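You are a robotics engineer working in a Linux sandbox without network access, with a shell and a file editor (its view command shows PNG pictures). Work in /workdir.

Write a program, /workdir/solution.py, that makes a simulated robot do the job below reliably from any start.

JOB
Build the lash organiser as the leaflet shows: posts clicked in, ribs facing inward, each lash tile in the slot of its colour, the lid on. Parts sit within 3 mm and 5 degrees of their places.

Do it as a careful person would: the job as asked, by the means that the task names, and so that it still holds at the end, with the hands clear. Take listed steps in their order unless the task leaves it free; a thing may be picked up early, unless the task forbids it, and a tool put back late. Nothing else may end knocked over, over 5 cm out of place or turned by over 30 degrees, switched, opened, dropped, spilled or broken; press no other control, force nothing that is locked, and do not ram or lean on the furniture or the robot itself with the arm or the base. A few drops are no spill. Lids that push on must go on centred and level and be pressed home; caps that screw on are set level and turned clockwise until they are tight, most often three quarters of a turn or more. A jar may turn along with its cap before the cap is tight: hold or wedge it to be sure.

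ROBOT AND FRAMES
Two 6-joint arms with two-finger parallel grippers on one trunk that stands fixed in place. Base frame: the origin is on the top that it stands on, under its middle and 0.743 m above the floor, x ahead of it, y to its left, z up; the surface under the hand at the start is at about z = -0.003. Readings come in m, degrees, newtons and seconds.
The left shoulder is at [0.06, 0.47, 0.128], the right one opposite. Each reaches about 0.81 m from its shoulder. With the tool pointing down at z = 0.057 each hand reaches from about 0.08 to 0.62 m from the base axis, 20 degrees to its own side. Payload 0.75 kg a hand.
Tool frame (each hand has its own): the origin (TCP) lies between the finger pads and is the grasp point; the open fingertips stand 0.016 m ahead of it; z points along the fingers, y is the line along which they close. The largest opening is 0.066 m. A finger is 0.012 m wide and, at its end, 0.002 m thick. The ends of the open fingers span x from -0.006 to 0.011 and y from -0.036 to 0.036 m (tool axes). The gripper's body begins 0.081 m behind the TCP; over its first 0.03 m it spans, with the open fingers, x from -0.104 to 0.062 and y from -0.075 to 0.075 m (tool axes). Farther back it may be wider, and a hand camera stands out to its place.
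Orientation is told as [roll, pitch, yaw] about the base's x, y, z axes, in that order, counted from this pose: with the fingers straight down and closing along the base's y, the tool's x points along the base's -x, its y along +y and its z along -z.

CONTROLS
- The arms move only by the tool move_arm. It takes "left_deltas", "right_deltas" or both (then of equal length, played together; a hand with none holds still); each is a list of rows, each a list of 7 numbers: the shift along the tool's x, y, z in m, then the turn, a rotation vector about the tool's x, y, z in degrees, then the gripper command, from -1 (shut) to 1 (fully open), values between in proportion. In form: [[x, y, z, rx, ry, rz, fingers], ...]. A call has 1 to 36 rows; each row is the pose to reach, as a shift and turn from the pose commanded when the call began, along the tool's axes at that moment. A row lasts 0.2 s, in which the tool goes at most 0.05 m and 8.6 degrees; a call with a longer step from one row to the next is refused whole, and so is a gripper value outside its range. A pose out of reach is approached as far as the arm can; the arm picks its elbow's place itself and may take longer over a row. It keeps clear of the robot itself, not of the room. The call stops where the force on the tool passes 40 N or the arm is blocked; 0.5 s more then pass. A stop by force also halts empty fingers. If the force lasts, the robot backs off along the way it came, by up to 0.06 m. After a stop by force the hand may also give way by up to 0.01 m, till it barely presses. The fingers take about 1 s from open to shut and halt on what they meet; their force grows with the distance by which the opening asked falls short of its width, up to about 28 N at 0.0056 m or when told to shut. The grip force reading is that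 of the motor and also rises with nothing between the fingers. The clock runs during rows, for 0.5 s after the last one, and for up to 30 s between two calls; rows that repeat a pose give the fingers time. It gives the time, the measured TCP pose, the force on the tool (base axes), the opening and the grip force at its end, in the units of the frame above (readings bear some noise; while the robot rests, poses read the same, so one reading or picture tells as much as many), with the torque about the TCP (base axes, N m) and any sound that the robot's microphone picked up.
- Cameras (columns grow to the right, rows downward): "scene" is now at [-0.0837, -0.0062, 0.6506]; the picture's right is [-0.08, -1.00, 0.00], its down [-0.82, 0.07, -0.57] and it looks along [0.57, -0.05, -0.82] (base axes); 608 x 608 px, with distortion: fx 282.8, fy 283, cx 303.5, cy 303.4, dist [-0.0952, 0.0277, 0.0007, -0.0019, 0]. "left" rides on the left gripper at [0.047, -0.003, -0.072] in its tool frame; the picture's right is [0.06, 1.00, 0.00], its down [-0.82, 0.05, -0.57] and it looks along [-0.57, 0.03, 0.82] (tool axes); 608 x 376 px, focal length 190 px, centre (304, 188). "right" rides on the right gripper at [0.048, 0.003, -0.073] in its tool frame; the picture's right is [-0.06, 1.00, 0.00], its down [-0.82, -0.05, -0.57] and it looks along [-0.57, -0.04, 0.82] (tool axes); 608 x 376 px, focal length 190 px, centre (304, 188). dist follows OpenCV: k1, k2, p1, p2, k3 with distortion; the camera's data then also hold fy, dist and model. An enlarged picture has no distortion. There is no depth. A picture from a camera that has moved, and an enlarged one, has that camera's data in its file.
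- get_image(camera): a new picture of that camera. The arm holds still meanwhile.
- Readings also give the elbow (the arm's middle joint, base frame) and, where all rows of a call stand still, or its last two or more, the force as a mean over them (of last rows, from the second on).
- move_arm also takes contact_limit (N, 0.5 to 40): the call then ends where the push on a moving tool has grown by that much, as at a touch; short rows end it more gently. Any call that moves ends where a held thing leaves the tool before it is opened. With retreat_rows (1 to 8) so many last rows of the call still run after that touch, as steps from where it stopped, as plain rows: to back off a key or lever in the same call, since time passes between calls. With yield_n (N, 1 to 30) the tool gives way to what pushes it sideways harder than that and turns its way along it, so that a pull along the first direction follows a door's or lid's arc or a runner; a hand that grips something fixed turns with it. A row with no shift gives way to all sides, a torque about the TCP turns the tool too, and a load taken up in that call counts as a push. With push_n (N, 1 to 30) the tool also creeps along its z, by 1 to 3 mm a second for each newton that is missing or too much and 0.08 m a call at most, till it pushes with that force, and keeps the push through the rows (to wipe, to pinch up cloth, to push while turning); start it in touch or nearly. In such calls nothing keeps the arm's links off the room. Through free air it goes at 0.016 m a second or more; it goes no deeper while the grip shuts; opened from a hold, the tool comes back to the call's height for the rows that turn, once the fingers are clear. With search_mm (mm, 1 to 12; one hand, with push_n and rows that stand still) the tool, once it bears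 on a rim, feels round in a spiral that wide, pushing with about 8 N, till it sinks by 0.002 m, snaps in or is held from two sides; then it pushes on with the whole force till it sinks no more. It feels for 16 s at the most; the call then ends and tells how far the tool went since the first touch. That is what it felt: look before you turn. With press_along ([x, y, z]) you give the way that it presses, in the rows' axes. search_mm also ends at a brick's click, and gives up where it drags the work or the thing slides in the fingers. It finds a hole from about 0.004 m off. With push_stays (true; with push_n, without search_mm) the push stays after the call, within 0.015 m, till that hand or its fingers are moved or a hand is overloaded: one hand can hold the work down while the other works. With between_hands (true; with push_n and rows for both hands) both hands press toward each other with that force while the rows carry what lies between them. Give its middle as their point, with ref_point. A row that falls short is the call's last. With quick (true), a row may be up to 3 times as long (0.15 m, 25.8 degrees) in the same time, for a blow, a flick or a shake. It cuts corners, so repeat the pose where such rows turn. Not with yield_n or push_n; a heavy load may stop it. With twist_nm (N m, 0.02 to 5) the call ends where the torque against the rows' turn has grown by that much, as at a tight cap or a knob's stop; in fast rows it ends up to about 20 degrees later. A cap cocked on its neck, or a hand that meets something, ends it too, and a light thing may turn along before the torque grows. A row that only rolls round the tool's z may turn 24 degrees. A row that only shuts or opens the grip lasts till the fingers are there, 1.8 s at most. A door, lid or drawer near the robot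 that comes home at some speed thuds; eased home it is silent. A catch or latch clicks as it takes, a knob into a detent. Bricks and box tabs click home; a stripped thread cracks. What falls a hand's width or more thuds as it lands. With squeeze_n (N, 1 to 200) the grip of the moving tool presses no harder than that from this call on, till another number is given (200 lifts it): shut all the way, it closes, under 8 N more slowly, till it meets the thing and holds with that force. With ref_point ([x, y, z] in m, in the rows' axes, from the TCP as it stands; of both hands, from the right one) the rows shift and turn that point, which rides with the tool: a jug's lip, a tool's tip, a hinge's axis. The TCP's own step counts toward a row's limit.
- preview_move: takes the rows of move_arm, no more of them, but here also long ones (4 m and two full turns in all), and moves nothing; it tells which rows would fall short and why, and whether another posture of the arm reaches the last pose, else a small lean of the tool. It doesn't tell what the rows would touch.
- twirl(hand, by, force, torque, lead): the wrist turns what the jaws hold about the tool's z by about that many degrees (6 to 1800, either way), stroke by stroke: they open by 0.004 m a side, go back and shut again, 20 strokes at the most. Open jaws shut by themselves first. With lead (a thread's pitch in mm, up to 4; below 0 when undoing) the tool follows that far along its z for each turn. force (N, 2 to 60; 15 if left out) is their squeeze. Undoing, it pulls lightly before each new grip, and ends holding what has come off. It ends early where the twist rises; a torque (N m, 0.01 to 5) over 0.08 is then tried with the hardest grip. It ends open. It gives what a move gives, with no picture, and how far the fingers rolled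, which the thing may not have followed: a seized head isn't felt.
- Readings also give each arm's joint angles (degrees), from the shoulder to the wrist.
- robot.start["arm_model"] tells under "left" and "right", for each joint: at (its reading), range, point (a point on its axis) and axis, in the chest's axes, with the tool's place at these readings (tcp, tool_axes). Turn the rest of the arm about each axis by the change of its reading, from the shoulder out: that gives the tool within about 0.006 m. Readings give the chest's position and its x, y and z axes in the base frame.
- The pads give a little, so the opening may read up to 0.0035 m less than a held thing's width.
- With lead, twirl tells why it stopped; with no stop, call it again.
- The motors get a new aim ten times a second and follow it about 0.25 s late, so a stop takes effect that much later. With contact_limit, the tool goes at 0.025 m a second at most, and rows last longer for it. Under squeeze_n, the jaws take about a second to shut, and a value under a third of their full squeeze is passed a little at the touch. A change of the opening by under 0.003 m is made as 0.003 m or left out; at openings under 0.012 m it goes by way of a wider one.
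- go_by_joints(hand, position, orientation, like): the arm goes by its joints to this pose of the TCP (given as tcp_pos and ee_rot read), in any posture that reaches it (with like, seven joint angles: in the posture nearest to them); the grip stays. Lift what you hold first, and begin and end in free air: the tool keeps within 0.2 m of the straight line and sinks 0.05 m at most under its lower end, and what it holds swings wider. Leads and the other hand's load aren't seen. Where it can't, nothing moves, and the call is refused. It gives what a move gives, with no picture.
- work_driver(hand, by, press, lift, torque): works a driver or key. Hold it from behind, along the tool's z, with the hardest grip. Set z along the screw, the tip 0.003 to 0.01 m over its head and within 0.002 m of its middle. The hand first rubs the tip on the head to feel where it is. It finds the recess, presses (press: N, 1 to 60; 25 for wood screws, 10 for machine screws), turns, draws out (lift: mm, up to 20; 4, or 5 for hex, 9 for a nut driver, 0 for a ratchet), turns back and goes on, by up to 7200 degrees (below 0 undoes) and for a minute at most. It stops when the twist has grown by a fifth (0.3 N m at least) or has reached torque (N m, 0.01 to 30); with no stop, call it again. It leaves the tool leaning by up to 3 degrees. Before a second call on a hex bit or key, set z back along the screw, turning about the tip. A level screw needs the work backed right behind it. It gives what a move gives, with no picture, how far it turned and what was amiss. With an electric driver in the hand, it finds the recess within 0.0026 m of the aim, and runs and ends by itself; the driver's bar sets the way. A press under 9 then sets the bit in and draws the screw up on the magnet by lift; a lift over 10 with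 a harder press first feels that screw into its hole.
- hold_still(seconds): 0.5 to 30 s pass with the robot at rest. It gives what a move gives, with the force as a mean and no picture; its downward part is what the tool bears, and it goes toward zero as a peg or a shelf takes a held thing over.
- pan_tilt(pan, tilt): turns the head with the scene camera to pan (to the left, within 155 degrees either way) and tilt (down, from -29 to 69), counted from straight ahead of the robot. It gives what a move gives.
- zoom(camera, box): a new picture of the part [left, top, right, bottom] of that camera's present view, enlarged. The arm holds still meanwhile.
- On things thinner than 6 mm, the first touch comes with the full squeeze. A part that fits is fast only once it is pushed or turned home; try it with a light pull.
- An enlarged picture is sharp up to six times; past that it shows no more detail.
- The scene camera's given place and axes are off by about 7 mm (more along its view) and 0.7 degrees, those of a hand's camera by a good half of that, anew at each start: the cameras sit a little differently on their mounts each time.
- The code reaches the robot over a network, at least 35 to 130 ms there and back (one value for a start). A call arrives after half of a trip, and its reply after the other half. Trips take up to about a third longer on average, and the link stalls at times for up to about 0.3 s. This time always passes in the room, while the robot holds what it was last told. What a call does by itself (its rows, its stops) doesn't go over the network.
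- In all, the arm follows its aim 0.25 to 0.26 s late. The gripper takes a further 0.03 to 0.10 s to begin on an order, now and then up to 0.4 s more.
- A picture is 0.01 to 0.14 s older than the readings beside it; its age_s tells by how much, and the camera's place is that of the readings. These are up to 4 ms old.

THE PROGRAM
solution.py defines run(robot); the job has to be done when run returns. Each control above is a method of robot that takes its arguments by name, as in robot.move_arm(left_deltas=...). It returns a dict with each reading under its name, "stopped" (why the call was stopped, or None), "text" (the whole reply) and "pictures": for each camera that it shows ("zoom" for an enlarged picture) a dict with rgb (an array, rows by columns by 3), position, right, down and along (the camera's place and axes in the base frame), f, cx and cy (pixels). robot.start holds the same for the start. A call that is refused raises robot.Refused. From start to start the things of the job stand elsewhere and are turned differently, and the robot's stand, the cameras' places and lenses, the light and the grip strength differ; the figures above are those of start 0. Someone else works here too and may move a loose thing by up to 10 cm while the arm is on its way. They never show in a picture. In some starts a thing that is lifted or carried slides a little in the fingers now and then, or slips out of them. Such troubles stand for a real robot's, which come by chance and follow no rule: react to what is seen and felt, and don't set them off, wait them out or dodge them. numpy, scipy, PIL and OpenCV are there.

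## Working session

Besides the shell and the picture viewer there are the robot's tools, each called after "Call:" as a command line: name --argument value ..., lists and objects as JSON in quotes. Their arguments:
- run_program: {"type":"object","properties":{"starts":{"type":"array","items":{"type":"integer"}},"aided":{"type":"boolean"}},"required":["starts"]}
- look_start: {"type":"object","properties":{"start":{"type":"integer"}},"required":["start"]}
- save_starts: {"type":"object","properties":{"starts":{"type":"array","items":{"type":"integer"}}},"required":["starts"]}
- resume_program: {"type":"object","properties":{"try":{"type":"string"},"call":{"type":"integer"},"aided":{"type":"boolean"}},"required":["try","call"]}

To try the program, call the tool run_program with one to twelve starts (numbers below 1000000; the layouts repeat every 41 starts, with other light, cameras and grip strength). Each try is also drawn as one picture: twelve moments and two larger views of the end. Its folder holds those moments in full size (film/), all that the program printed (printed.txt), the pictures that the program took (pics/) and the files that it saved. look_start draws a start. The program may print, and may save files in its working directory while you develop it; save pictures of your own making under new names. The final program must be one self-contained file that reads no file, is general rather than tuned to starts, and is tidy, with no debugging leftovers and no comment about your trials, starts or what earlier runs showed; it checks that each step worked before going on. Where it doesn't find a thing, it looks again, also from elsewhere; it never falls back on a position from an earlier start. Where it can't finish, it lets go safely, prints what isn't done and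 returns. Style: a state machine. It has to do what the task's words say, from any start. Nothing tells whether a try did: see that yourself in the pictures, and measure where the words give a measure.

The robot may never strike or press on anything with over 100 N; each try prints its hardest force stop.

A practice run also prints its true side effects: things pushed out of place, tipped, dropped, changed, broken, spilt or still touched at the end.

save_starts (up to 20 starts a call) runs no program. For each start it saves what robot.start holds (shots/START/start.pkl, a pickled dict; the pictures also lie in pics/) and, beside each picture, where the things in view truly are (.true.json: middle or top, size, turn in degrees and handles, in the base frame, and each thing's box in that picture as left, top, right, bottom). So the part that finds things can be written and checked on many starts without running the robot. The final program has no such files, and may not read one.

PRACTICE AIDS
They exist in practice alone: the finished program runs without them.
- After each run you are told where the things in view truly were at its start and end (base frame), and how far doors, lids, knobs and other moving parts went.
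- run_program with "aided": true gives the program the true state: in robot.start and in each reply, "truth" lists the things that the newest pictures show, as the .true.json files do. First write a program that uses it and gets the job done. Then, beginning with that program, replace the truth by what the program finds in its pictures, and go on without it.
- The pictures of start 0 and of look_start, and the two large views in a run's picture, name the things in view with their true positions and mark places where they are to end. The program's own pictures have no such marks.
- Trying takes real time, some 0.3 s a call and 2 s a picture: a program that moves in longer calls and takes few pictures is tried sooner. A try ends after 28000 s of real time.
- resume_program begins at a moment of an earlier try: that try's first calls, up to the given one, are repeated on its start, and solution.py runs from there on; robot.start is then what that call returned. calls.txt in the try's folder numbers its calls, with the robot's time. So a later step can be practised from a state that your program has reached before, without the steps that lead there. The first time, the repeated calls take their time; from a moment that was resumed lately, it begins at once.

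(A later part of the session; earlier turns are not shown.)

```bash
cd /workdir && cat src/20_vision.py
```

```text
# ---------------------------------------------------------------- seeing

def likeness(colour, material):
    """How well colours (relative to the table's) match the materials, from 0 to 1."""
    hsv = cv2.cvtColor(np.float32(colour).reshape(1, -1, 3), cv2.COLOR_RGB2HSV).reshape(np.shape(colour))
    hue, width, s_low, s_high, v_low, v_high = np.moveaxis(np.float32(list(LOOKS.values()))[material], -1, 0)
    h, s, v = np.moveaxis(hsv, -1, 0)
    s = s - 0.025 / (v + 0.03)
    misses = [(np.abs(wrap(h - hue, 360)) - width) / 10, (s_low - s) / (0.3 * np.abs(s_low) + 0.02),
              (s - s_high) / 0.12, (v_low - v) / 0.12, (v - v_high) / 0.15]
    return np.clip(1 - np.max(misses, axis=0), 0, 1)


class View:
    """An undistorted picture and the frame of the camera that took it."""

    def __init__(self, picture, camera, grey):
        self.colour = picture["rgb"].astype(np.float32) / np.float32(grey)
        self.f, self.centre = picture["f"], np.array([picture["cx"], picture["cy"]]) - 0.5
        self.size = np.array(self.colour.shape[1::-1])
        self.camera, self.masks = camera, {}

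    def pixels(self, local):
        return self.f * local[..., :2] / np.maximum(local[..., 2:], 1e-4) + self.centre

    def project(self, points):
        return self.pixels(apply(inverse(self.camera.world), points))

    def rays(self, pixels):
        return np.c_[(np.reshape(pixels, (-1, 2)) - self.centre) / self.f, np.ones(np.size(pixels) // 2)]

    def on_level(self, pixels, z):
        """Where the pixels' rays meet the level z."""
        T = self.camera.world
        rays = self.rays(pixels) @ T[:3, :3].T
        return T[:3, 3] + rays * ((z - T[2, 3]) / np.minimum(rays[:, 2], -1e-3))[:, None]

    def inside(self, pixels, margin=0):
        return np.all((pixels >= margin) & (pixels <= self.size - 1 - margin), axis=-1)

    def sample(self, pixels, image=None):
        """Values of the picture at a grid of pixels."""
        return cv2.remap(self.colour if image is None else image, np.float32(pixels), None,
                         cv2.INTER_LINEAR, borderMode=cv2.BORDER_REPLICATE)

    def mask(self, material):
        if material not in self.masks:
            self.masks[material] = likeness(cv2.GaussianBlur(self.colour, (0, 0), 0.7), MATERIALS.index(material))
        return self.masks[material]

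    def silhouette(self, bodies):
        """A picture that is 1 where the bodies' coloured solids are."""
        image = np.zeros(self.colour.shape[:2], np.float32)
        for body in bodies:
            for material, corners in zip(body.shape.material, body.shape.corners):
                if material >= MATERIALS.index("gold"):
                    outline = np.int32(np.clip(self.project(apply(body.world, corners)), -9999, 9999))
                    cv2.fillConvexPoly(image, cv2.convexHull(outline), 1.0)
        return cv2.dilate(image, np.ones((3, 3)))

    def cast(self, pixels, bodies):
        """For each pixel the depth, body, material and face normal that the models predict."""
        rays = self.rays(pixels)
        depth, normal = np.full(len(rays), 9.0), np.zeros((len(rays), 3))
        owner, material = np.full(len(rays), -1), np.zeros(len(rays), int)
        to_camera = inverse(self.camera.world)
        for number, body in enumerate(bodies):
            T, shape = to_camera @ body.world, body.shape
            bounds = apply(T, shape.bounds)
            outline = self.pixels(bounds)
            low, high = outline.min(1), outline.max(1)
            solids = np.flatnonzero((bounds[..., 2].max(1) > 0) & np.all((high > 0) & (low < self.size), axis=1)
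                                    & (shape.material != MATERIALS.index("glass")))
            u, v = pixels[:, :1], pixels[:, 1:]
            ray, solid = np.nonzero((u >= low[solids, 0]) & (u <= high[solids, 0])
                                    & (v >= low[solids, 1]) & (v <= high[solids, 1]))
            if not len(ray):
                continue
            solid = solids[solid]
            normals = shape.planes[..., :3] @ T[:3, :3].T
            heights = normals @ T[:3, 3] - shape.planes[..., 3]
            slope = np.einsum("nkj,nj->nk", normals[solid], rays[ray]) + 1e-12
            reach = heights[solid] / slope
            entries = np.where(slope < 0, reach, -np.inf)
            face, entry = entries.argmax(1), entries.max(1)
            hits = np.flatnonzero((entry > 0.005) & (entry < np.where(slope > 0, reach, np.inf).min(1))
                                  & (entry < depth[ray]))
            hits = hits[np.argsort(-entry[hits])]
            depth[ray[hits]], owner[ray[hits]] = entry[hits], number
            material[ray[hits]] = shape.material[solid[hits]]
            normal[ray[hits]] = normals[solid[hits], face[hits]]
        return depth, owner, material, normal


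class Edges:
    """Points on the visible model edges in one view, and the picture's edges beside them."""

    def __init__(self, view, bodies, tracked, spacing):
        self.view, self.bodies = view, bodies
        to_camera = inverse(view.camera.world)
        found = []
        for number, body in enumerate(bodies):
            if body not in tracked:
                continue
            T = to_camera @ body.world
            local = apply(T, body.shape.points)
            index = np.flatnonzero((local[:, 2] > 0.02) & view.inside(view.pixels(local), 5))
            local = local[index]
            along = view.pixels(local + body.shape.steps[index] @ T[:3, :3].T) - view.pixels(local)
            kept = np.flatnonzero(np.diff(np.cumsum(np.r_[0, norm(along)]) // spacing))
            found.append(np.c_[local[kept], unit(along[kept]), np.full(len(kept), number), index[kept]])
        found = np.vstack(found)
        pixels, across = view.pixels(found[:, :3]), found[:, 4:2:-1] * [1, -1]
        offsets = np.array([-2.5, -0.1, 0.1, 2.5])
        probes = (pixels + offsets[:, None, None] * across).reshape(-1, 2)
        depth, owner, material, normal = (a.reshape(4, len(found), *a.shape[1:]) for a in view.cast(probes, bodies))
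        gap = (depth[1:3] - found[:, 2]) / (found[:, 2] / view.f + 0.05 * MM)
        own = (np.abs(gap) < 1.5) & (owner[1:3] == found[:, 5])
        alike = np.sum(normal[:-1] * normal[1:], axis=2)
        outline = material[1] != material[2]
        crease = ((alike[1] < 0.5) | (np.abs(depth[1] - depth[2]) > 8 * MM)) & (alike[0] > 0.98) & (alike[2] > 0.98)
        hidden = (material == ROBOT).any(0) | ((material[1:3] == FINGER) & ~own).any(0)
        kept = (own.any(0) & (gap.min(0) > -1.5) & (outline | crease) & ~hidden
                & (material[0] == material[1]) & (material[2] == material[3]))
        flip = ~own[0] | (own[1] & (material[2] > material[1]))
        self.local, self.pixels = found[kept, :3], pixels[kept]
        self.across = np.where(flip[:, None], -across, across)[kept]
        self.owner, self.index = found[kept, 5].astype(int), found[kept, 6].astype(int)
        self.inner = np.where(flip, material[2], material[1])[kept]
        self.outer = np.where(flip, material[1], material[2])[kept]

    def slopes(self, belief):
        """How far each point moves across its edge (pixels) for each error."""
        camera = self.view.camera
        push = np.c_[self.across, -np.sum(self.across * self.local[:, :2], 1) / self.local[:, 2]]
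        push = (push * self.view.f / self.local[:, 2:]) @ camera.world[:3, :3].T
        push = np.c_[push, np.cross(apply(camera.world, self.local), push)]
        slopes = -push @ belief.motion(camera)
        for number in set(self.owner):
            slopes[self.owner == number] += push[self.owner == number] @ belief.motion(self.bodies[number])
        return slopes

    def noise(self):
        """Deviation of each point (pixels), from the picture's grain and the model's roughness."""
        roughness = np.array([body.shape.roughness for body in self.bodies])[self.owner]
        return np.hypot(1.2, roughness * self.view.f / self.local[:, 2])

    def search(self, reach):
        """For each point and each offset across its edge: the nearest picture edge and its worth."""
        if not len(self.pixels):
            return np.zeros((2, 0, 2 * reach + 1))
        offsets = np.arange(-reach - 4, reach + 5)
        grid = self.pixels[:, None] + offsets[:, None] * self.across[:, None]
        along = self.across[:, None, ::-1] * [1, -1]
        profile = np.mean([self.view.sample(grid + k * along) for k in (-3, -1.5, 0, 1.5, 3)], axis=0)
        profile = ndimage.gaussian_filter1d(profile, 0.7, axis=1)
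        change = (profile[:, 4:-2] - profile[:, 2:-4])
        light = change.mean(2)
        strength = np.sqrt(light ** 2 + 2 * np.sum((change - light[..., None]) ** 2, axis=2))
        before, here, after = strength[:, :-2], strength[:, 1:-1], strength[:, 2:]
        inner, outer = (profile[:, 1:-7] + profile[:, 2:-6]) / 2, (profile[:, 6:-2] + profile[:, 7:-1]) / 2
        is_inner, stays_inner = likeness(inner, self.inner[:, None]), likeness(outer, self.inner[:, None])
        is_outer = likeness(outer, self.outer[:, None]) * (self.outer != NOTHING)[:, None]
        fits = np.where((self.inner == self.outer)[:, None], 0.5 * stays_inner,
                        np.maximum(1 - stays_inner, 0.5 * is_outer))
        contrast = here / (0.025 + 0.04 * profile[:, 4:-4].mean(2))
        worth = contrast ** 2 / (1 + contrast ** 2) * (0.1 + 0.9 * is_inner) * (0.1 + 0.9 * fits)
        peak = (here > before) & (here >= after) & self.view.inside(grid[:, 4:-4], 2)
        peak &= (worth > 0.12) & (here > 0.35 * ndimage.maximum_filter1d(here, 9, axis=1))
        place = offsets[4:-4] + 0.5 * (after - before) / np.maximum(2 * here - before - after, 1e-6)
        column = np.arange(2 * reach + 1)
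        left = np.maximum.accumulate(np.where(peak, column, -999), axis=1)
        right = np.minimum.accumulate(np.where(peak, column, 999)[:, ::-1], axis=1)[:, ::-1]
        nearest = np.clip(np.where(column - left <= right - column, left, right), 0, 2 * reach)
        return np.array([np.take_along_axis(a * peak, nearest, axis=1) for a in (place, worth)])


class Fit:
    """Moves the frames, within their covariance, till the models' edges meet the pictures'."""

    def __init__(self, views, bodies, tracked, belief, starts=60):
        self.belief, self.priors = belief, {frame: frame.T for frame in belief.slots}
        values, vectors = np.linalg.eigh(belief.covariance)
        self.root = (vectors * np.sqrt(np.abs(values)))[:, values > 1e-13]
        state = np.zeros(self.root.shape[1])
        for stage in range(4):
            self.edges = [Edges(view, bodies, tracked, 5 if stage else 9) for view in views]
            J = np.vstack([edges.slopes(belief) for edges in self.edges]) @ self.root
            self.noise = np.concatenate([edges.noise() for edges in self.edges])
            doubt = np.percentile(norm(J), 90) if len(J) and not stage else 0.0
            reach = int(min(8 + 3 * doubt, 110))
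            self.places, self.worths = np.concatenate([edges.search(reach) for edges in self.edges], axis=1)
            ways, guesses = np.eye(len(state)), np.zeros((1, len(state)))
            if doubt > 1.2:
                ways = np.linalg.eigh(J.T @ J)[1][:, -12:]
                guesses = np.random.default_rng(0).normal(size=(starts, ways.shape[1]))
                guesses *= np.linspace(0, 1.5, starts)[:, None] ** 0.5
            widths = np.geomspace(3 / stage, 0.9, 6) if stage else np.geomspace(max(0.7 * doubt, 3), 1.3, 14)
            step = ways @ self.settle(J @ ways, state @ ways, guesses, widths)
            state = state + step
            errors = self.root @ state
            for frame, slot in belief.slots.items():
                frame.T = self.priors[frame] @ twist(errors[slot])
            if stage and np.abs(J @ step).max(initial=0) < 1.5:
                break
        self.surprise = norm(state)

    def settle(self, J, state, guesses, widths):
        """Runs robust least squares from every guess and returns the step that ends best."""
        reach, rows = self.places.shape[1] // 2, np.arange(len(J))
        for width in widths:
            offset = guesses @ J.T
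            column = np.clip(np.rint(offset).astype(int) + reach, 0, 2 * reach)
            miss, worth = self.places[rows, column] - offset, self.worths[rows, column]
            agreement = worth * np.exp(-0.5 * (miss / np.maximum(width, 0.6 * self.noise)) ** 2)
            weight = agreement / np.maximum(self.noise, 1.5 * width) ** 2
            hessian = (weight[:, None] * J.T) @ J + np.eye(len(state))
            guesses = guesses + np.linalg.solve(hessian, ((weight * miss) @ J - state - guesses)[..., None])[..., 0]
        scores = agreement.sum(1) - np.sum((state + guesses) ** 2, axis=1)
        best = scores.argmax()
        self.score, self.hessian = scores[best], hessian[best]
        self.borne_out = (agreement[best] > 0.05) & (np.abs(miss[best]) < 1.1 * self.noise)
        return guesses[best]

    def support(self, *bodies):
        """The share of the bodies' visible edges that the pictures bear out."""
        weight = np.concatenate([np.array([not bodies or body in bodies for body in edges.bodies])[edges.owner]
                                 * np.where(edges.inner == edges.outer, 0.2, 1) for edges in self.edges])
        return weight @ self.borne_out / (weight.sum() + 4)

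    def accept(self):
        self.belief.covariance = self.root @ np.linalg.solve(self.hessian, self.root.T)

    def undo(self):
        for frame, prior in self.priors.items():
            frame.T = prior


def likely_places(view, marks, region, level, known=(), count=4):
    """The level poses in the region at which the marks (material, weight, x, y, z in mm) match best."""
    cell = 3 * MM
    rim = int(max(np.hypot(x, y) for _, _, x, y, _ in marks) * MM / cell) + 2
    xs, ys = (np.arange(low - rim * cell, high + rim * cell, cell) for low, high in region)
    unexplained = 1 - view.silhouette(known)
    masks = {material: cv2.GaussianBlur(view.mask(material) * unexplained, (0, 0), 1.5)
             for material in {mark[0] for mark in marks}}
    plans = {}
    for material, z in {(mark[0], mark[4]) for mark in marks}:
        pixels = view.project(np.stack(np.broadcast_arrays(xs[:, None], ys, level + z * MM), axis=2))
        plans[material, z] = view.sample(pixels, masks[material]) * view.inside(pixels)
    yaws = np.arange(0, 360, 4) * DEG
    scores = np.zeros((len(yaws), len(xs) - 2 * rim, len(ys) - 2 * rim), np.float32)
    for score, yaw in zip(scores, yaws):
        cells = rim + np.rint(apply(turn(z=yaw), [mark[2:] for mark in marks]) * MM / cell).astype(int)
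        for (material, weight, _, _, z), (i, j, _) in zip(marks, cells):
            score += weight * plans[material, z][i:i + score.shape[0], j:j + score.shape[1]]
    scores /= sum(max(mark[1], 0) for mark in marks)
    places = []
    while len(places) < count and scores.max() > 0.3:
        k, i, j = np.unravel_index(scores.argmax(), scores.shape)
        places.append(shift(xs[i + rim], ys[j + rim], level) @ turn(z=yaws[k]))
        scores[np.abs(wrap(yaws - yaws[k], np.pi)) < 0.7, max(i - 5, 0):i + 6, max(j - 5, 0):j + 6] = 0
    return places
```

```bash
cd /workdir && cat src/30_arm.py src/40_parts.py
```

```text
# ---------------------------------------------------------------- the arms

class Arm:
    """One arm: its kinematics with their learned errors, and moves that allow for its friction."""

    UPPER, BEND, FORE, HAND = 0.30585, 11.23 * DEG, 0.3, 0.1997
    REACH, WIDEST = 0.587, 66 * MM
    LIMITS = np.array([[-170, -70, 6, -110, 15, -170], [170, 66, 160, 110, 122, 170]]) * DEG
    FRICTION = np.array([0.28, 0.63, 0.42, 0.15, 0.15, 0.3]) * DEG
    STIFFNESS = np.array([400, 400, 400, 100, 100, 30])

    def __init__(self, robot, name, belief):
        self.robot, self.name, self.belief = robot, name, belief
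        self.side = 1 if name == "left" else -1
        self.shoulder = np.array([0.06, 0.47 * self.side, 0.128])
        frame = self.base = belief.doubt(Frame(shift(*self.shoulder)), spread([5, 5, 1.5], [0.3, 0.3, 0.7]))
        self.links, self.errors = [], []
        for axis, degrees in zip((2, 1, 1, 2, 1, 2), (0.1, 0.2, 0.35, 2.2, 1.6, 1.8)):
            self.links.append(Frame(np.eye(4), frame))
            frame = belief.doubt(Frame(np.eye(4), self.links[-1]), spread(0.25, 0.06 + degrees * np.eye(3)[axis]))
            self.errors.append(frame)
        self.tool = belief.doubt(Frame(np.eye(4), frame, GRIPPER), spread(0.3, 0.1))
        self.fingers = {side: Frame(np.eye(4), self.tool, FINGERS[side]) for side in (-1, 1)}
        self.bodies = [self.tool, *self.fingers.values()]
        self.q, self.aim, self.asked, self.held = np.zeros(6), None, self.WIDEST, None
        self.lead = np.array([-self.FRICTION, self.FRICTION])
        self.read(robot.start)
        self.mount = inverse(self.reading) @ camera_pose(robot.start["pictures"][name])
        self.camera = belief.doubt(Frame(self.mount, self.tool), spread([3, 3, 5], 0.4))

    def link_poses(self, q):
        elbow = shift(self.UPPER * np.sin(self.BEND), 0, self.UPPER * np.cos(self.BEND))
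        return [turn(z=q[0]), turn(y=q[1]), elbow @ turn(y=q[2]), shift(z=self.FORE) @ turn(z=q[3]),
                turn(y=q[4]), shift(z=self.HAND) @ turn(z=q[5])]

    def nominal(self, q):
        """The tool's pose as the motors would read it."""
        return functools.reduce(np.matmul, self.link_poses(q), shift(*self.shoulder))

    def actual(self, q):
        """The tool's pose with the errors learned so far."""
        links = [link @ error.T for link, error in zip(self.link_poses(q), self.errors)]
        return functools.reduce(np.matmul, links, self.base.T) @ self.tool.T

    def jacobian(self, q, point):
        frames = list(itertools.accumulate(self.link_poses(q), np.matmul, initial=shift(*self.shoulder)))[1:]
        axes = np.array([T[:3, axis] for T, axis in zip(frames, (2, 1, 1, 2, 1, 2))])
        return np.c_[np.cross(axes, point - np.array(frames)[:, :3, 3]), axes].T

    def wrist(self, T):
        return T[..., :3, 3] - self.HAND * T[..., :3, 2] - self.shoulder

    def angles(self, T):
        """The joint angles at which the motors read this pose."""
        x, y, z = wrist = self.wrist(T)
        elbow = np.arccos(np.clip((wrist @ wrist - self.UPPER ** 2 - self.FORE ** 2)
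                                  / (2 * self.UPPER * self.FORE), -1, 1))
        lean = np.arctan2(np.hypot(x, y), z) - np.arctan2(np.sin(elbow), self.UPPER / self.FORE + np.cos(elbow))
        M = turn(y=-lean - elbow) @ turn(z=-np.arctan2(y, x)) @ T
        return np.array([np.arctan2(y, x), lean - self.BEND, elbow + self.BEND, np.arctan2(M[1, 2], M[0, 2]),
                         np.arccos(np.clip(M[2, 2], -1, 1)), np.arctan2(M[2, 1], -M[2, 0])])

    def strain(self, T):
        """How awkward the pose is for the arm: 0 is easy, infinite is out of reach."""
        q, stretch = self.angles(T), norm(self.wrist(T))
        margin = min((q - self.LIMITS[0]).min(), (self.LIMITS[1] - q).min())
        if stretch > self.REACH - 10 * MM or margin < 6 * DEG or norm(self.wrist(T)[:2]) < 0.13:
            return np.inf
        return max(0, (stretch - 0.53) / 0.04) ** 2 + max(0, 1 - margin / (25 * DEG)) ** 2 + 0.3 * q[3] ** 2

    def solve(self, T):
        """The joint angles that truly bring the tool to this pose."""
        q = self.angles(T)
        for _ in range(4):
            q = self.angles(self.nominal(q) @ inverse(self.actual(q)) @ T)
        if norm(self.wrist(self.nominal(q))) > self.REACH + 8 * MM or np.any((q < self.LIMITS[0] - 0.05)
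                                                                             | (q > self.LIMITS[1] + 0.05)):
            raise Setback(f"out of the {self.name} arm's reach")
        return q

    def sag(self, q):
        """How far gravity pulls the joints past their aim."""
        levers = -self.jacobian(q, self.nominal(q)[:3, 3])[2]
        wrist = levers[1] - norm(self.wrist(self.nominal(q))[:2])
        return DEG * np.array([0, 4.49 * levers[1] - 3.39 * levers[2] + 0.52 * wrist,
                               1.83 * levers[2] - 1.35 * wrist, 2.2 * levers[3], 2.2 * levers[4], 0])

    def note(self, reading):
        """Takes in a reading of the tool's pose."""
        q = self.angles(reading)
        keep = np.exp(-norm(q - self.q) / 0.5)
        self.tool.T = twist(keep * untwist(self.tool.T))
        self.belief.doubt(self.tool, (1 - keep ** 2) * spread(0.3, 0.1), keep)
        self.q, self.reading = q, reading
        for link, T in zip(self.links, self.link_poses(q)):
            link.T = T

    def read(self, reply):
        turned = Rotation.from_euler("xyz", reply[self.name + "_ee_rot"], degrees=True).as_matrix()
        self.note(pose(turned, reply[self.name + "_tcp_pos"]) @ DOWNWARD)
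        self.opening, self.force = reply[self.name + "_opening"], np.array(reply[self.name + "_force"])
        self.clicked = "click" in reply["text"]
        for side, finger in self.fingers.items():
            finger.T = shift(y=side * self.opening / 2)

    def anchor(self):
        """Makes the commanded pose known, by asking for one outright."""
        angles = np.round(Rotation.from_matrix((self.reading @ DOWNWARD)[:3, :3]).as_euler("xyz", degrees=True), 1)
        position = np.round(self.reading[:3, 3] + 10 * MM * UP, 3)
        self.read(self.robot.go_by_joints(hand=self.name, position=position.tolist(), orientation=angles.tolist()))
        self.aim = pose(Rotation.from_euler("xyz", angles, degrees=True).as_matrix(), position) @ DOWNWARD
        self.adrift = False

    def play(self, aims):
        """Commands these joint angles, a row each; False if the arm was stopped."""
        poses, last = [], self.aim
        for T in map(self.nominal, aims):
            step = untwist(inverse(last) @ T)
            count = int(max(norm(step[:3]) / 0.048, norm(step[3:]) / (8.3 * DEG))) + 1
            poses += [last @ twist(step * k / count) for k in range(1, count + 1)]
            last = T
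        for first in range(0, len(poses), 36):
            chunk = poses[first:first + 36]
            rows = [[*(untwist(inverse(self.aim) @ T) / [1, 1, 1, DEG, DEG, DEG]).tolist(),
                     float(2 * self.asked / self.WIDEST - 1)] for T in chunk]
            reply = self.robot.move_arm(**{self.name + "_deltas": rows})
            self.read(reply)
            self.aim = chunk[-1]
            if reply["stopped"]:
                self.aim, self.adrift = self.reading, True
                return False
        return True

    def follow(self, path, learn=True):
        """Takes the joints along the path, aiming each ahead by its friction and sag."""
        aims, last, heading = [], self.q, np.zeros(6)
        for q in path:
            moves = np.abs(q - last) > 0.06 * DEG
            heading, last = np.where(moves, np.sign(q - last), heading), np.where(moves, q, last)
            aims.append(q - self.sag(q) + self.lead.mean(0) + heading * (self.lead[1] - self.lead[0]) / 2)
        arrived = self.play(aims)
        if arrived and learn:
            miss = np.clip(path[-1] - self.q, -0.6 * DEG, 0.6 * DEG) * np.abs(heading)
            self.lead += miss * (0.14 + 0.07 * heading * [[-1], [1]])
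        return arrived

    def line(self, T, step=6 * MM, learn=True):
        """Moves the tool straight to the pose."""
        start = self.tool.world
        way = untwist(inverse(start) @ T)
        count = int((norm(way[:3]) + 0.15 * norm(way[3:])) / step) + 2
        return self.follow([self.solve(start @ twist(way * share)) for share in eased(count)], learn)

    def rise(self, height):
        """Lifts the tool straight up, as far as the arm reaches."""
        wrist = self.wrist(self.reading)
        room = np.sqrt(max((self.REACH + 4 * MM) ** 2 - norm(wrist[:2]) ** 2, 0)) - wrist[2]
        return self.line(shift(z=max(min(height, room), 0)) @ self.tool.world, 8 * MM, learn=False)

    def raised(self, q):
        """The posture that has the hand well above everything, turned as in q."""
        T = self.nominal(q)
        x, y, z = wrist = self.wrist(T)
        scale = np.clip(np.hypot(x, y), 0.22, 0.44) / np.hypot(x, y)
        lifted = self.angles(shift(*(np.array([x * scale, y * scale, max(z, 0.29)]) - wrist)) @ T)
        lifted[5] = q[5] + wrap(lifted[5] - q[5])
        return np.clip(lifted, *self.LIMITS)

    def travel(self, T):
        """Goes over everything to the pose, from free air to free air."""
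        goal = self.solve(T)
        if np.abs(goal - self.q).max() < 2 * DEG:
            return
        if self.adrift:
            self.sweep([self.raised(self.q)])
            self.anchor()
        self.sweep([self.raised(self.q), self.raised(goal), goal])

    def sweep(self, corners):
        corners = np.array([self.q, *corners])
        rows = np.r_[0, np.cumsum(norm(np.diff(corners, axis=0) / DEG / [4, 3, 4, 7, 7, 7]))]
        places = eased(int(rows[-1]) + 3) * rows[-1]
        if not self.follow(np.transpose([np.interp(places, rows, joint) for joint in corners.T]), learn=False):
            raise Setback(f"the {self.name} arm was stopped on its way")

    def grip(self, opening):
        """Sets the fingers and waits till they rest."""
        self.asked = min(opening, self.WIDEST)
        for _ in range(3):
            before = self.opening
            self.follow([self.q] * 5)
            if min(abs(self.opening - self.asked), abs(self.opening - before)) < 1 * MM:
                break

    def poise(self, T, point, height, tolerance):
        """Comes to rest so that dipping the shoulder by about that height brings the tool to the pose.

        Every move lands a little off and the big joints stick, so the last millimetres are made
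        by the wrist alone, judged at the point (tool axes) that has to fit.
        """
        hover = self.solve(T)
        hover[1] += height / self.jacobian(hover, apply(T, point))[2, 1]
        for attempt in range(24):
            tool = self.tool.world
            miss = np.r_[apply(T, point) - apply(tool, point), untwist(T @ inverse(tool))[3:]]
            J = self.jacobian(self.q, apply(self.reading, point))
            change = np.zeros(6)
            change[[1, 3, 4, 5]] = np.linalg.solve(J[[0, 1, 2, 5]][:, [1, 3, 4, 5]], miss[[0, 1, 2, 5]])
            above, tilt = -change[1] * J[2, 1], norm((miss - J @ change)[3:5])
            change[1] = 0
            allowance = 1 + attempt / 12
            if not 0.4 * height < above < height + 3 * MM or tilt > 0.8 * DEG * allowance:
                self.line(self.actual(hover))
            elif norm(J @ change * [1, 1, 0, 0, 0, 0.05]) > tolerance * allowance:
                self.follow([self.q + 0.8 * change])
            else:
                return above
        raise Setback(f"the {self.name} hand does not settle")

    def dip(self, depth, point):
        """Lowers the point (tool axes) by the shoulder alone, the other joints holding still."""
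        change = -depth / self.jacobian(self.q, apply(self.reading, point))[2, 1] * np.eye(6)[1]
        return self.follow([self.q + change * share for share in eased(int(depth / (2 * MM)) + 2)], learn=False)

    def press(self, point, most):
        """Pushes straight down at the point (tool axes), harder and harder, till a click or that force."""
        q = self.q
        give = -self.jacobian(q, apply(self.reading, point))[2] / self.STIFFNESS
        rest = q - self.sag(q) + self.lead.mean(0)
        push, more = 0.0, 0.6 * most
        while more > 1.5 and push < 1.7 * most:
            if not self.play([rest + give * (push + more * share) for share in eased(5)]) or self.clicked:
                break
            push, more = push + more, min(most - self.force[2], 0.3 * most)
        clicked = self.clicked
        self.follow([self.q] * 2)
        return clicked


# ---------------------------------------------------------------- the parts and their seats

PADS = np.array([3, 0, 12]) * MM


def grips(points, tilts, turns):
    """Tool poses in a part's frame, each with a cost: pads at a point (mm), leaning by a tilt (degrees)."""
    return [(shift(*np.array(point) * MM) @ turn(z=2 * np.pi * k / turns) @ DOWNWARD @ turn(y=tilt * DEG)
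             @ shift(*-PADS), 0.3 * number + cost)
            for number, point in enumerate(points) for tilt, cost in tilts.items() for k in range(turns)]


@dataclass(eq=False)
class Kind:
    hand: str
    thickness: float  # between the pads
    turns: int        # ways in which it fits its seat
    grips: list
    tip: float        # height, in the part, of what enters first
    entry: float      # height over the seat at which it enters
    lift: float       # lift that takes it clear of its neighbours


PLATE_TILTS = {-20: 0, -10: 0.2, -30: 0.3, 0: 0.5, -38: 1, 12: 1.2, 25: 1.5}
KINDS = {
    "post": Kind("left", 18 * MM, 4, grips([(0, 0, 42), (0, 0, 33), (0, 0, 50), (0, 0, 25)],
                                           {-52: 0, -60: 0.5, -44: 0.6, -30: 0.3, 45: 2}, 4), -9 * MM, 9 * MM, 50 * MM),
    "side panel": Kind("right", 9 * MM, 1, grips([(10, 2.5, 28), (-10, 2.5, 28)], PLATE_TILTS, 2),
                       11 * MM, 57 * MM, 60 * MM),
    "end panel": Kind("right", 4 * MM, 2, grips([(0, 0, 28)], PLATE_TILTS, 2), 11 * MM, 57 * MM, 60 * MM),
    "tile": Kind("left", 5 * MM, 2, grips([(0, 0, 53)], PLATE_TILTS, 2), 0, 42 * MM, 78 * MM),
    "lid": Kind("right", 12 * MM, 2, grips([(0, 0, 30)], PLATE_TILTS, 2), 0, 4 * MM, 60 * MM),
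}


class Part(Frame):
    def __init__(self, name, shape):
        super().__init__(np.eye(4), None, shape, name)
        self.kind = KINDS["tile" if name.endswith("tile") else name]
        self.failures = 0


class Seat:
    """A place on the foot for a part of that name."""

    def __init__(self, name, x, y, z, yaw=0):
        self.name, self.T, self.part = name, shift(x * MM, y * MM, z * MM) @ turn(z=yaw * DEG), None

    def ways(self, part):
        """The poses on the foot in which the part fits."""
        return [self.T @ turn(z=2 * np.pi * k / part.kind.turns) for k in range(part.kind.turns)]

    def miss(self, part, foot):
        """The part's shift and turn from this seat."""
        misses = [untwist(inverse(foot.world @ way) @ part.world) for way in self.ways(part)]
        return min(misses, key=lambda miss: norm(miss[3:]))


def leaflet():
    """All seats, in the order in which the leaflet fills them."""
    return ([Seat("post", x, y, 10) for x, y in CORNERS]
            + [Seat("side panel", 0, 50, 0, 180), Seat("side panel", 0, -50, 0)]
            + [Seat("end panel", x, 0, 0, 90) for x in (-102, 102)]
            + [Seat(colour + " tile", 20 * k - 80, 0, 0, 90) for k, colour in enumerate(COLOURS)]
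            + [Seat("lid", 0, 0, 64)])


def marks(material, weight, xs, ys, z):
    return [(material, weight / len(xs) / len(ys), x, y, z) for x in xs for y in ys]


TRAY_MARKS = (marks("tray", 1, (-128, -60, 0, 128), (-115, 115), 6) + marks("tray", 0.5, (-128, -40), (-60, 0, 60), 6)
              + marks("tray", -0.5, (-100, 0, 100), (-138, 138), 6) + marks("tray", -0.5, (-150, 150), (-90, 0, 90), 6))
FOOT_MARKS = ([mark for x, y in CORNERS for mark in marks("gold", 1, span(6, x), span(6, y), 24)
               + marks("gold", -1, span(20, x), span(20, y), 16)]
              + [(colour, 0.3, 20 * k - 80, -63.5, 16) for k, colour in enumerate(COLOURS)]
              + marks("marble", 0.5, (-70, 0, 70), (-40, 40), 16))
LYING_POST = shift(-24.5 * MM, 0, 9 * MM) @ turn(y=np.pi / 2)

# The ways in which a loose part can rest: marks to find it by, and the poses that these may stand for.
RESTS = {
    "post": [(marks("gold", 1, (-26, -13, 0, 13, 26), (-6, 6), 12) + marks("gold", -0.4, (-20, 0, 20), (-19, 19), 12)
              + marks("gold", -0.2, (-43, 43), (0,), 12), [LYING_POST, turn(z=np.pi) @ LYING_POST]),
             ([mark for z in (18, 34, 50, 66) for mark in marks("gold", 1, (-6, 6), (-6, 6), z)],
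              [shift(z=11 * MM) @ turn(z=yaw) for yaw in (0, 0.52, 1.05)]
              + [shift(z=60 * MM) @ turn(z=yaw) @ turn(x=np.pi) for yaw in (0, 0.52, 1.05)])],
}
```

```bash
cd /workdir && cat src/50_bench.py src/60_plans.py
```

```text
# ---------------------------------------------------------------- the bench

def region_points(region, z=0.0):
    return np.array(list(itertools.product(*region, [z])))


def table_grey(picture):
    """The colour that the bare table has in this camera."""
    view = View(picture, Frame(camera_pose(picture)), 1.0)
    pixels = view.project(region_points((np.arange(0.08, 0.5, 0.01), np.arange(-0.4, 0.4, 0.01))))
    colours = view.sample(pixels[view.inside(pixels)][None])[0]
    colours = colours[np.ptp(colours, axis=1) < 0.35 * colours.max(1)]
    grey = np.median(colours[colours.max(1) > 0.7 * np.percentile(colours.max(1), 92)], axis=0)
    return grey.mean() * (grey / grey.mean()) ** 0.7


class Bench:
    """Where everything is believed to be, and the looks that keep that up to date."""

    LEFT, MIDDLE, RIGHT = ((-0.06, 0.36), (0.04, 0.46)), ((0.1, 0.52), (-0.24, 0.18)), ((0.08, 0.56), (-0.56, -0.12))

    def __init__(self, robot):
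        self.robot, self.belief = robot, Belief()
        self.lenses = robot.start["pictures"]
        self.greys = {name: table_grey(picture) for name, picture in self.lenses.items()}
        self.arms = {name: Arm(robot, name, self.belief) for name in ("left", "right")}
        self.cameras = {name: arm.camera for name, arm in self.arms.items()}
        self.cameras["scene"] = self.belief.doubt(Frame(camera_pose(self.lenses["scene"])), spread([5, 5, 9], 0.6))
        self.table = self.belief.doubt(Frame(shift(z=-5 * MM)), spread([0, 0, 4], 0))
        self.foot = Frame(np.eye(4), None, FOOT, "foot")
        self.trays = {"left": Frame(np.eye(4), None, TILE_TRAY, "tile tray"),
                      "right": Frame(np.eye(4), None, PANEL_TRAY, "panel tray")}
        self.seats = leaflet()
        shapes = {"post": POST, "side panel": SIDE, "end panel": END, "lid": LID, **TILES}
        self.parts = [Part(seat.name, shapes[seat.name]) for seat in self.seats]

    @property
    def level(self):
        return self.table.T[2, 3]

    def things(self, *left_out):
        """The things whose place is known."""
        return [thing for thing in (self.foot, *self.trays.values(), *self.parts)
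                if thing.parent is not None and thing not in left_out]

    def bodies(self):
        return self.things() + [body for arm in self.arms.values() for body in arm.bodies]

    def loose(self, name):
        return [part for part in self.parts if part.name == name and part.parent in (self.table, *self.trays.values())]

    def other(self, arm):
        return self.arms["right" if arm.name == "left" else "left"]

    def view(self, name, points=None):
        """A new picture from that camera, enlarged to show the points."""
        if points is None:
            picture = self.robot.get_image(camera=name)["pictures"][name]
        else:
            lens = self.lenses[name]
            size = np.array(lens["rgb"].shape[1::-1])
            local = apply(inverse(self.cameras[name].world), points)
            flat = np.clip(local[:, :2] / np.maximum(local[:, 2:], 0.01), -1.6, 1.6)
            k1, k2 = lens.get("dist", (0, 0))[:2]
            squared = norm(flat)[:, None] ** 2
            pixels = lens["f"] * flat * (1 + k1 * squared + k2 * squared ** 2) + [lens["cx"], lens["cy"]]
            half = size * np.clip((np.ptp(pixels, axis=0) / size).max() * 1.12, 1 / 6, 1) / 2
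            middle = np.clip((pixels.min(0) + pixels.max(0)) / 2, half, size - half)
            corners = np.rint(np.r_[middle - half, middle + half]).astype(int).tolist()
            picture = self.robot.zoom(camera=name, box=corners)["pictures"]["zoom"]
        if name in self.arms:
            self.arms[name].note(camera_pose(picture) @ inverse(self.arms[name].mount))
        return View(picture, self.cameras[name], self.greys[name])

    def confirm(self, views, *wanted, starts=80):
        """Updates the belief from the views, if they show the wanted things about where they should be."""
        for thing in self.things(*self.trays.values()):
            self.belief.doubt(thing, spread([0.15, 0.15, 0], [0, 0, 0.05]) if thing is self.foot else spread(0.1, 0.1))
        fit = Fit(views, self.bodies(), self.things(), self.belief, starts)
        if all(fit.support(thing) > 0.45 for thing in wanted) and (wanted or fit.support() > 0.45):
            fit.accept()
            return True
        fit.undo()
        return False

    def locate(self, thing, views, poses, doubt):
        """Puts the thing on the table at whichever of the poses the views bear out best, if any."""
        thing.parent, results = self.table, []
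        for T in poses:
            thing.T = inverse(self.table.T) @ T
            camera = Belief([(thing, doubt)])
            fit = Fit(views, self.bodies(), [thing], camera, 100)
            results.append((fit.support(), fit.score, thing.T))
        support, _, T = max(results, key=lambda result: result[0] ** 2 * result[1], default=(0, 0, None))
        if support > 0.5:
            self.belief.place(thing, T, self.table, doubt)
        else:
            thing.parent = None
        return thing.parent is not None

    def locate_level(self, thing, view, poses, height):
        """Like locate, for a thing that stands level at that height over the table."""
        if not self.locate(thing, [view], [T @ shift(z=height) for T in poses], spread([5, 5, 8], [0.6, 0.6, 3])):
            return False
        place = view.on_level(view.project(thing.world[:3, 3]), self.level + height)[0]
        self.belief.place(thing, shift(*place[:2], height) @ turn(z=yaw_of(thing.T)), self.table,
                          spread([10, 10, 0.2], [0.02, 0.02, 2]))
        if not self.confirm([view], thing, starts=10):
            thing.parent = None
        return thing.parent is not None

    def find_foot(self):
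        self.foot.parent = None
        view = self.view("scene", region_points(((0.06, 0.58), (-0.32, 0.24))))
        region = (0.12, 0.5), (-0.24, 0.16)
        for T in likely_places(view, FOOT_MARKS, region, self.level, self.things(), count=3):
            near = self.view("scene", apply(T, FOOT.outline))
            if self.locate_level(self.foot, near, [T, T @ turn(z=np.pi)], 16 * MM):
                return
        raise Setback("the foot is not in sight")

    def find_tray(self, name):
        tray, side = self.trays[name], self.arms[name].side
        view = self.view("scene", region_points(((0.08, 0.62), span(0.3, 0.3 * side))))
        places = likely_places(view, TRAY_MARKS, ((0.2, 0.5), span(0.2, 0.3 * side)), self.level, count=2)
        places = [shift(*T[:3, 3]) @ turn(z=wrap(yaw_of(T), np.pi / 2)) for T in places]
        if not self.locate_level(tray, view, places, 6 * MM):
            raise Setback(f"the {tray.name} is not in sight")

    def take_stock(self, name):
        """Sees which parts stand in that tray's holders."""
        tray = self.trays[name]
        view = self.view("scene", apply(tray.world, region_points((span(0.14), span(0.13)), 30 * MM)))
        if name == "left":
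            parts = [part for part in self.parts if part.kind is KINDS["tile"]]
            holders = [shift(48 * MM, 24 * MM * k) for k in range(-4, 5)]
            top = region_points((np.linspace(-0.04, 0.04, 9), [0]), 62 * MM)
            pixels = np.array([view.project(apply(tray.world @ T, top)) for T in holders])
            match = np.array([view.sample(pixels, view.mask(colour)).mean(1) for colour in COLOURS])
            holders = [holders[k] for k in linear_sum_assignment(-match)[1]]
        else:
            parts = [part for part in self.parts if part.kind.hand == "right"]
            holders = [shift(x * MM, y * MM) @ turn(z=-np.pi / 2)
                       for x, y in ((-67, 0), (-23, 0), (-107, 58), (-107, -58), (69, 0))]
        stock = [(part, T) for part, T in zip(parts, holders) if part.parent is None]
        for part, T in stock:
            self.belief.place(part, T, tray, spread([1, 0.7, 0.4], [0.1 if part.name == "lid" else 1, 0.1, 0.4]))
        fit = Fit([view], self.bodies(), self.things(), self.belief)
        fit.accept()
        for part, _ in stock:
            if fit.support(part) < 0.3:
                part.parent = None

    def find_loose(self, name, region):
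        """Searches the region for the missing parts of that name."""
        view = self.view("scene", region_points(region, 20 * MM))
        for part in [part for part in self.parts if part.name == name and part.parent is None]:
            poses = [T @ rest for signs, rests in RESTS[name]
                     for T in likely_places(view, signs, region, self.level, self.things(), count=2) for rest in rests]
            if not self.locate(part, [view], poses, about(part.shape.centre, spread(4, 6))):
                return

    def learn_mount(self, arm, views):
        """Finds from the fingers' outlines how the camera sits on the hand."""
        fit = Fit(views, arm.bodies, arm.fingers.values(), self.belief, 200)
        if fit.support() > 0.5:
            fit.accept()
        else:
            fit.undo()

    def clearance(self, T, opening, *left_out):
        """The least distance of a gripper at this pose from the table and the things on it."""
        hand = [(T, GRIPPER)] + [(T @ shift(y=side * opening / 2), FINGERS[side]) for side in (-1, 1)]
        others = [(thing.world, thing.shape) for thing in self.things(*left_out)] + [(np.eye(4), SURROUNDINGS)]
        lowest = min(apply(A, shape.outline)[:, 2].min() for A, shape in hand) - self.level
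        return min([lowest] + [separation(*own, *other) for own in hand for other in others])


# ---------------------------------------------------------------- planning

def raised(T, height):
    return shift(z=height) @ T


def hover_height(kind):
    return kind.entry + max(kind.tip, 0) + 12 * MM


def best_way(bench, arm, part, seat, grip):
    """The strain and the pose on the foot with which the part, so gripped, is best put into its seat."""
    options = []
    for way in seat.ways(part):
        T = bench.foot.world @ way @ grip
        options.append((max(arm.strain(T), arm.strain(raised(T, hover_height(part.kind)))), way))
    for strain, way in sorted(options, key=lambda option: option[0]):
        if strain < np.inf and bench.clearance(bench.foot.world @ way @ grip, part.kind.thickness + 4 * MM, part) > 0:
            return strain, way
    return np.inf, None


def pick_strain(arm, part, T):
    """Strain of taking the part with the tool at T; the fingers have to close level and point down."""
    if T[2, 2] > -0.55 or abs(T[2, 1]) > 0.6:
        return np.inf
    return max(arm.strain(T), arm.strain(raised(T, part.kind.lift - 10 * MM)))


def best_opening(bench, part, T):
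    """The opening that leaves the most room around the fingers, and that room."""
    rooms = [(min(bench.clearance(T, part.kind.thickness + 2 * gap, part), gap), gap) for gap in (6 * MM, 4 * MM, 2.5 * MM)]
    room, gap = max(rooms)
    return part.kind.thickness + 2 * gap, room


def plan_pick(bench, arm, part, options, onward):
    """The cheapest of the grips, as (cost, grip, opening); onward(grip) is the cost of what follows."""
    best = np.inf, None, None
    options = [(cost + pick_strain(arm, part, part.world @ grip), grip) for grip, cost in options]
    for cost, grip in sorted(options, key=lambda option: option[0]):
        if cost < best[0]:
            cost += onward(grip)
        if cost < best[0]:
            opening, room = best_opening(bench, part, part.world @ grip)
            cost += 2 * max(2 - room / MM, 0) ** 2
        if cost < best[0]:
            best = cost, grip, opening
    return best


def stretch(bench, x, y, yaw):
    """How far from its shoulder a wrist has to go to fill the open seats, for each place of the foot."""
    place, heading, worst = np.asarray(x + 1j * y)[..., None], np.exp(1j * np.asarray(yaw))[..., None], 0
    for seat, part in zip(bench.seats, bench.parts):
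        if seat.part is None:
            arm = bench.arms[part.kind.hand]
            tools = np.array([seat.T @ grip for grip, cost in part.kind.grips if cost <= 0.5])
            wrists = arm.wrist(raised(tools, bench.foot.world[2, 3] + hover_height(part.kind))) + arm.shoulder * [1, 1, 0]
            flat = np.abs(place + heading * (wrists[:, 0] + 1j * wrists[:, 1]) - complex(*arm.shoulder[:2]))
            worst = np.maximum(worst, np.hypot(flat, wrists[:, 2]).min(-1))
    return worst


def plan_drag(bench, holding=None):
    """The arm, the socket and the foot's poses along the stroke that best brings the foot within reach.

    A slab that is pulled by one point turns by (r x v) / (r^2 + c^2), where c is the radius of its friction.
    """
    step, friction_radius = 12 * MM, 0.12
    T = bench.foot.world
    obstacles = np.vstack([apply(thing.world, thing.shape.outline) for thing in bench.things(bench.foot)
                           if thing.parent is bench.table] + [SURROUNDINGS.outline])
    obstacles = np.unique(np.round((obstacles[:, 0] + 1j * obstacles[:, 1]) / (8 * MM))) * 8 * MM
    obstacles = np.complex64(obstacles[np.abs(obstacles - 0.3) < 0.32])
    lengths = step * np.arange(24)
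    moves = step * np.exp(1j * (np.arange(0, 360, 15)[:, None, None] * DEG + np.linspace(-8, 8, 5)[:, None] * lengths))
    moves = moves.reshape(-1, len(lengths)) * (lengths > 0)
    best = np.inf, None
    for corner in CORNERS:
        lever = complex(*corner) * MM
        sockets = complex(*T[:2, 3]) + lever * np.exp(1j * yaw_of(T)) + np.cumsum(moves, axis=1)
        yaws = np.full(moves.shape, yaw_of(T))
        for k in range(1, len(lengths)):
            moment = (np.conj(lever * np.exp(1j * yaws[:, k - 1])) * moves[:, k]).imag
            yaws[:, k] = yaws[:, k - 1] + moment / (abs(lever) ** 2 + friction_radius ** 2)
        places = sockets - lever * np.exp(1j * yaws)
        local = (obstacles - np.complex64(places)[..., None]) * np.complex64(np.exp(-1j * yaws))[..., None]
        room = np.maximum(np.abs(local.real) - 122 * MM, np.abs(local.imag + 8 * MM) - 75 * MM).min(2)
        cost = (10 * np.maximum(stretch(bench, places.real, places.imag, yaws) - 0.535, 0) + 0.5 * lengths
                + 3 * np.maximum(0.025 - room, 0) + 5 * np.maximum(0.235 - places.real, 0))
        for arm in bench.arms.values():
            possible = (np.abs(sockets - complex(*arm.shoulder[:2])) < 0.55) & (room > min(8 * MM, room[0, 0] - MM))
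            possible = np.logical_and.accumulate(possible, axis=1) & (lengths > 0)
            costs = np.where(possible, cost + 0.08 * (holding != (arm, corner)), np.inf)
            i, j = np.unravel_index(costs.argmin(), costs.shape)
            if costs[i, j] < best[0]:
                stroke = [shift(place.real, place.imag, T[2, 3]) @ turn(z=yaw)
                          for place, yaw in zip(places[i, :j + 1], yaws[i, :j + 1])]
                best = costs[i, j], (arm, corner, stroke)
    if best[1] is None:
        raise Setback("the foot cannot be brought within reach")
    return best[1]
```

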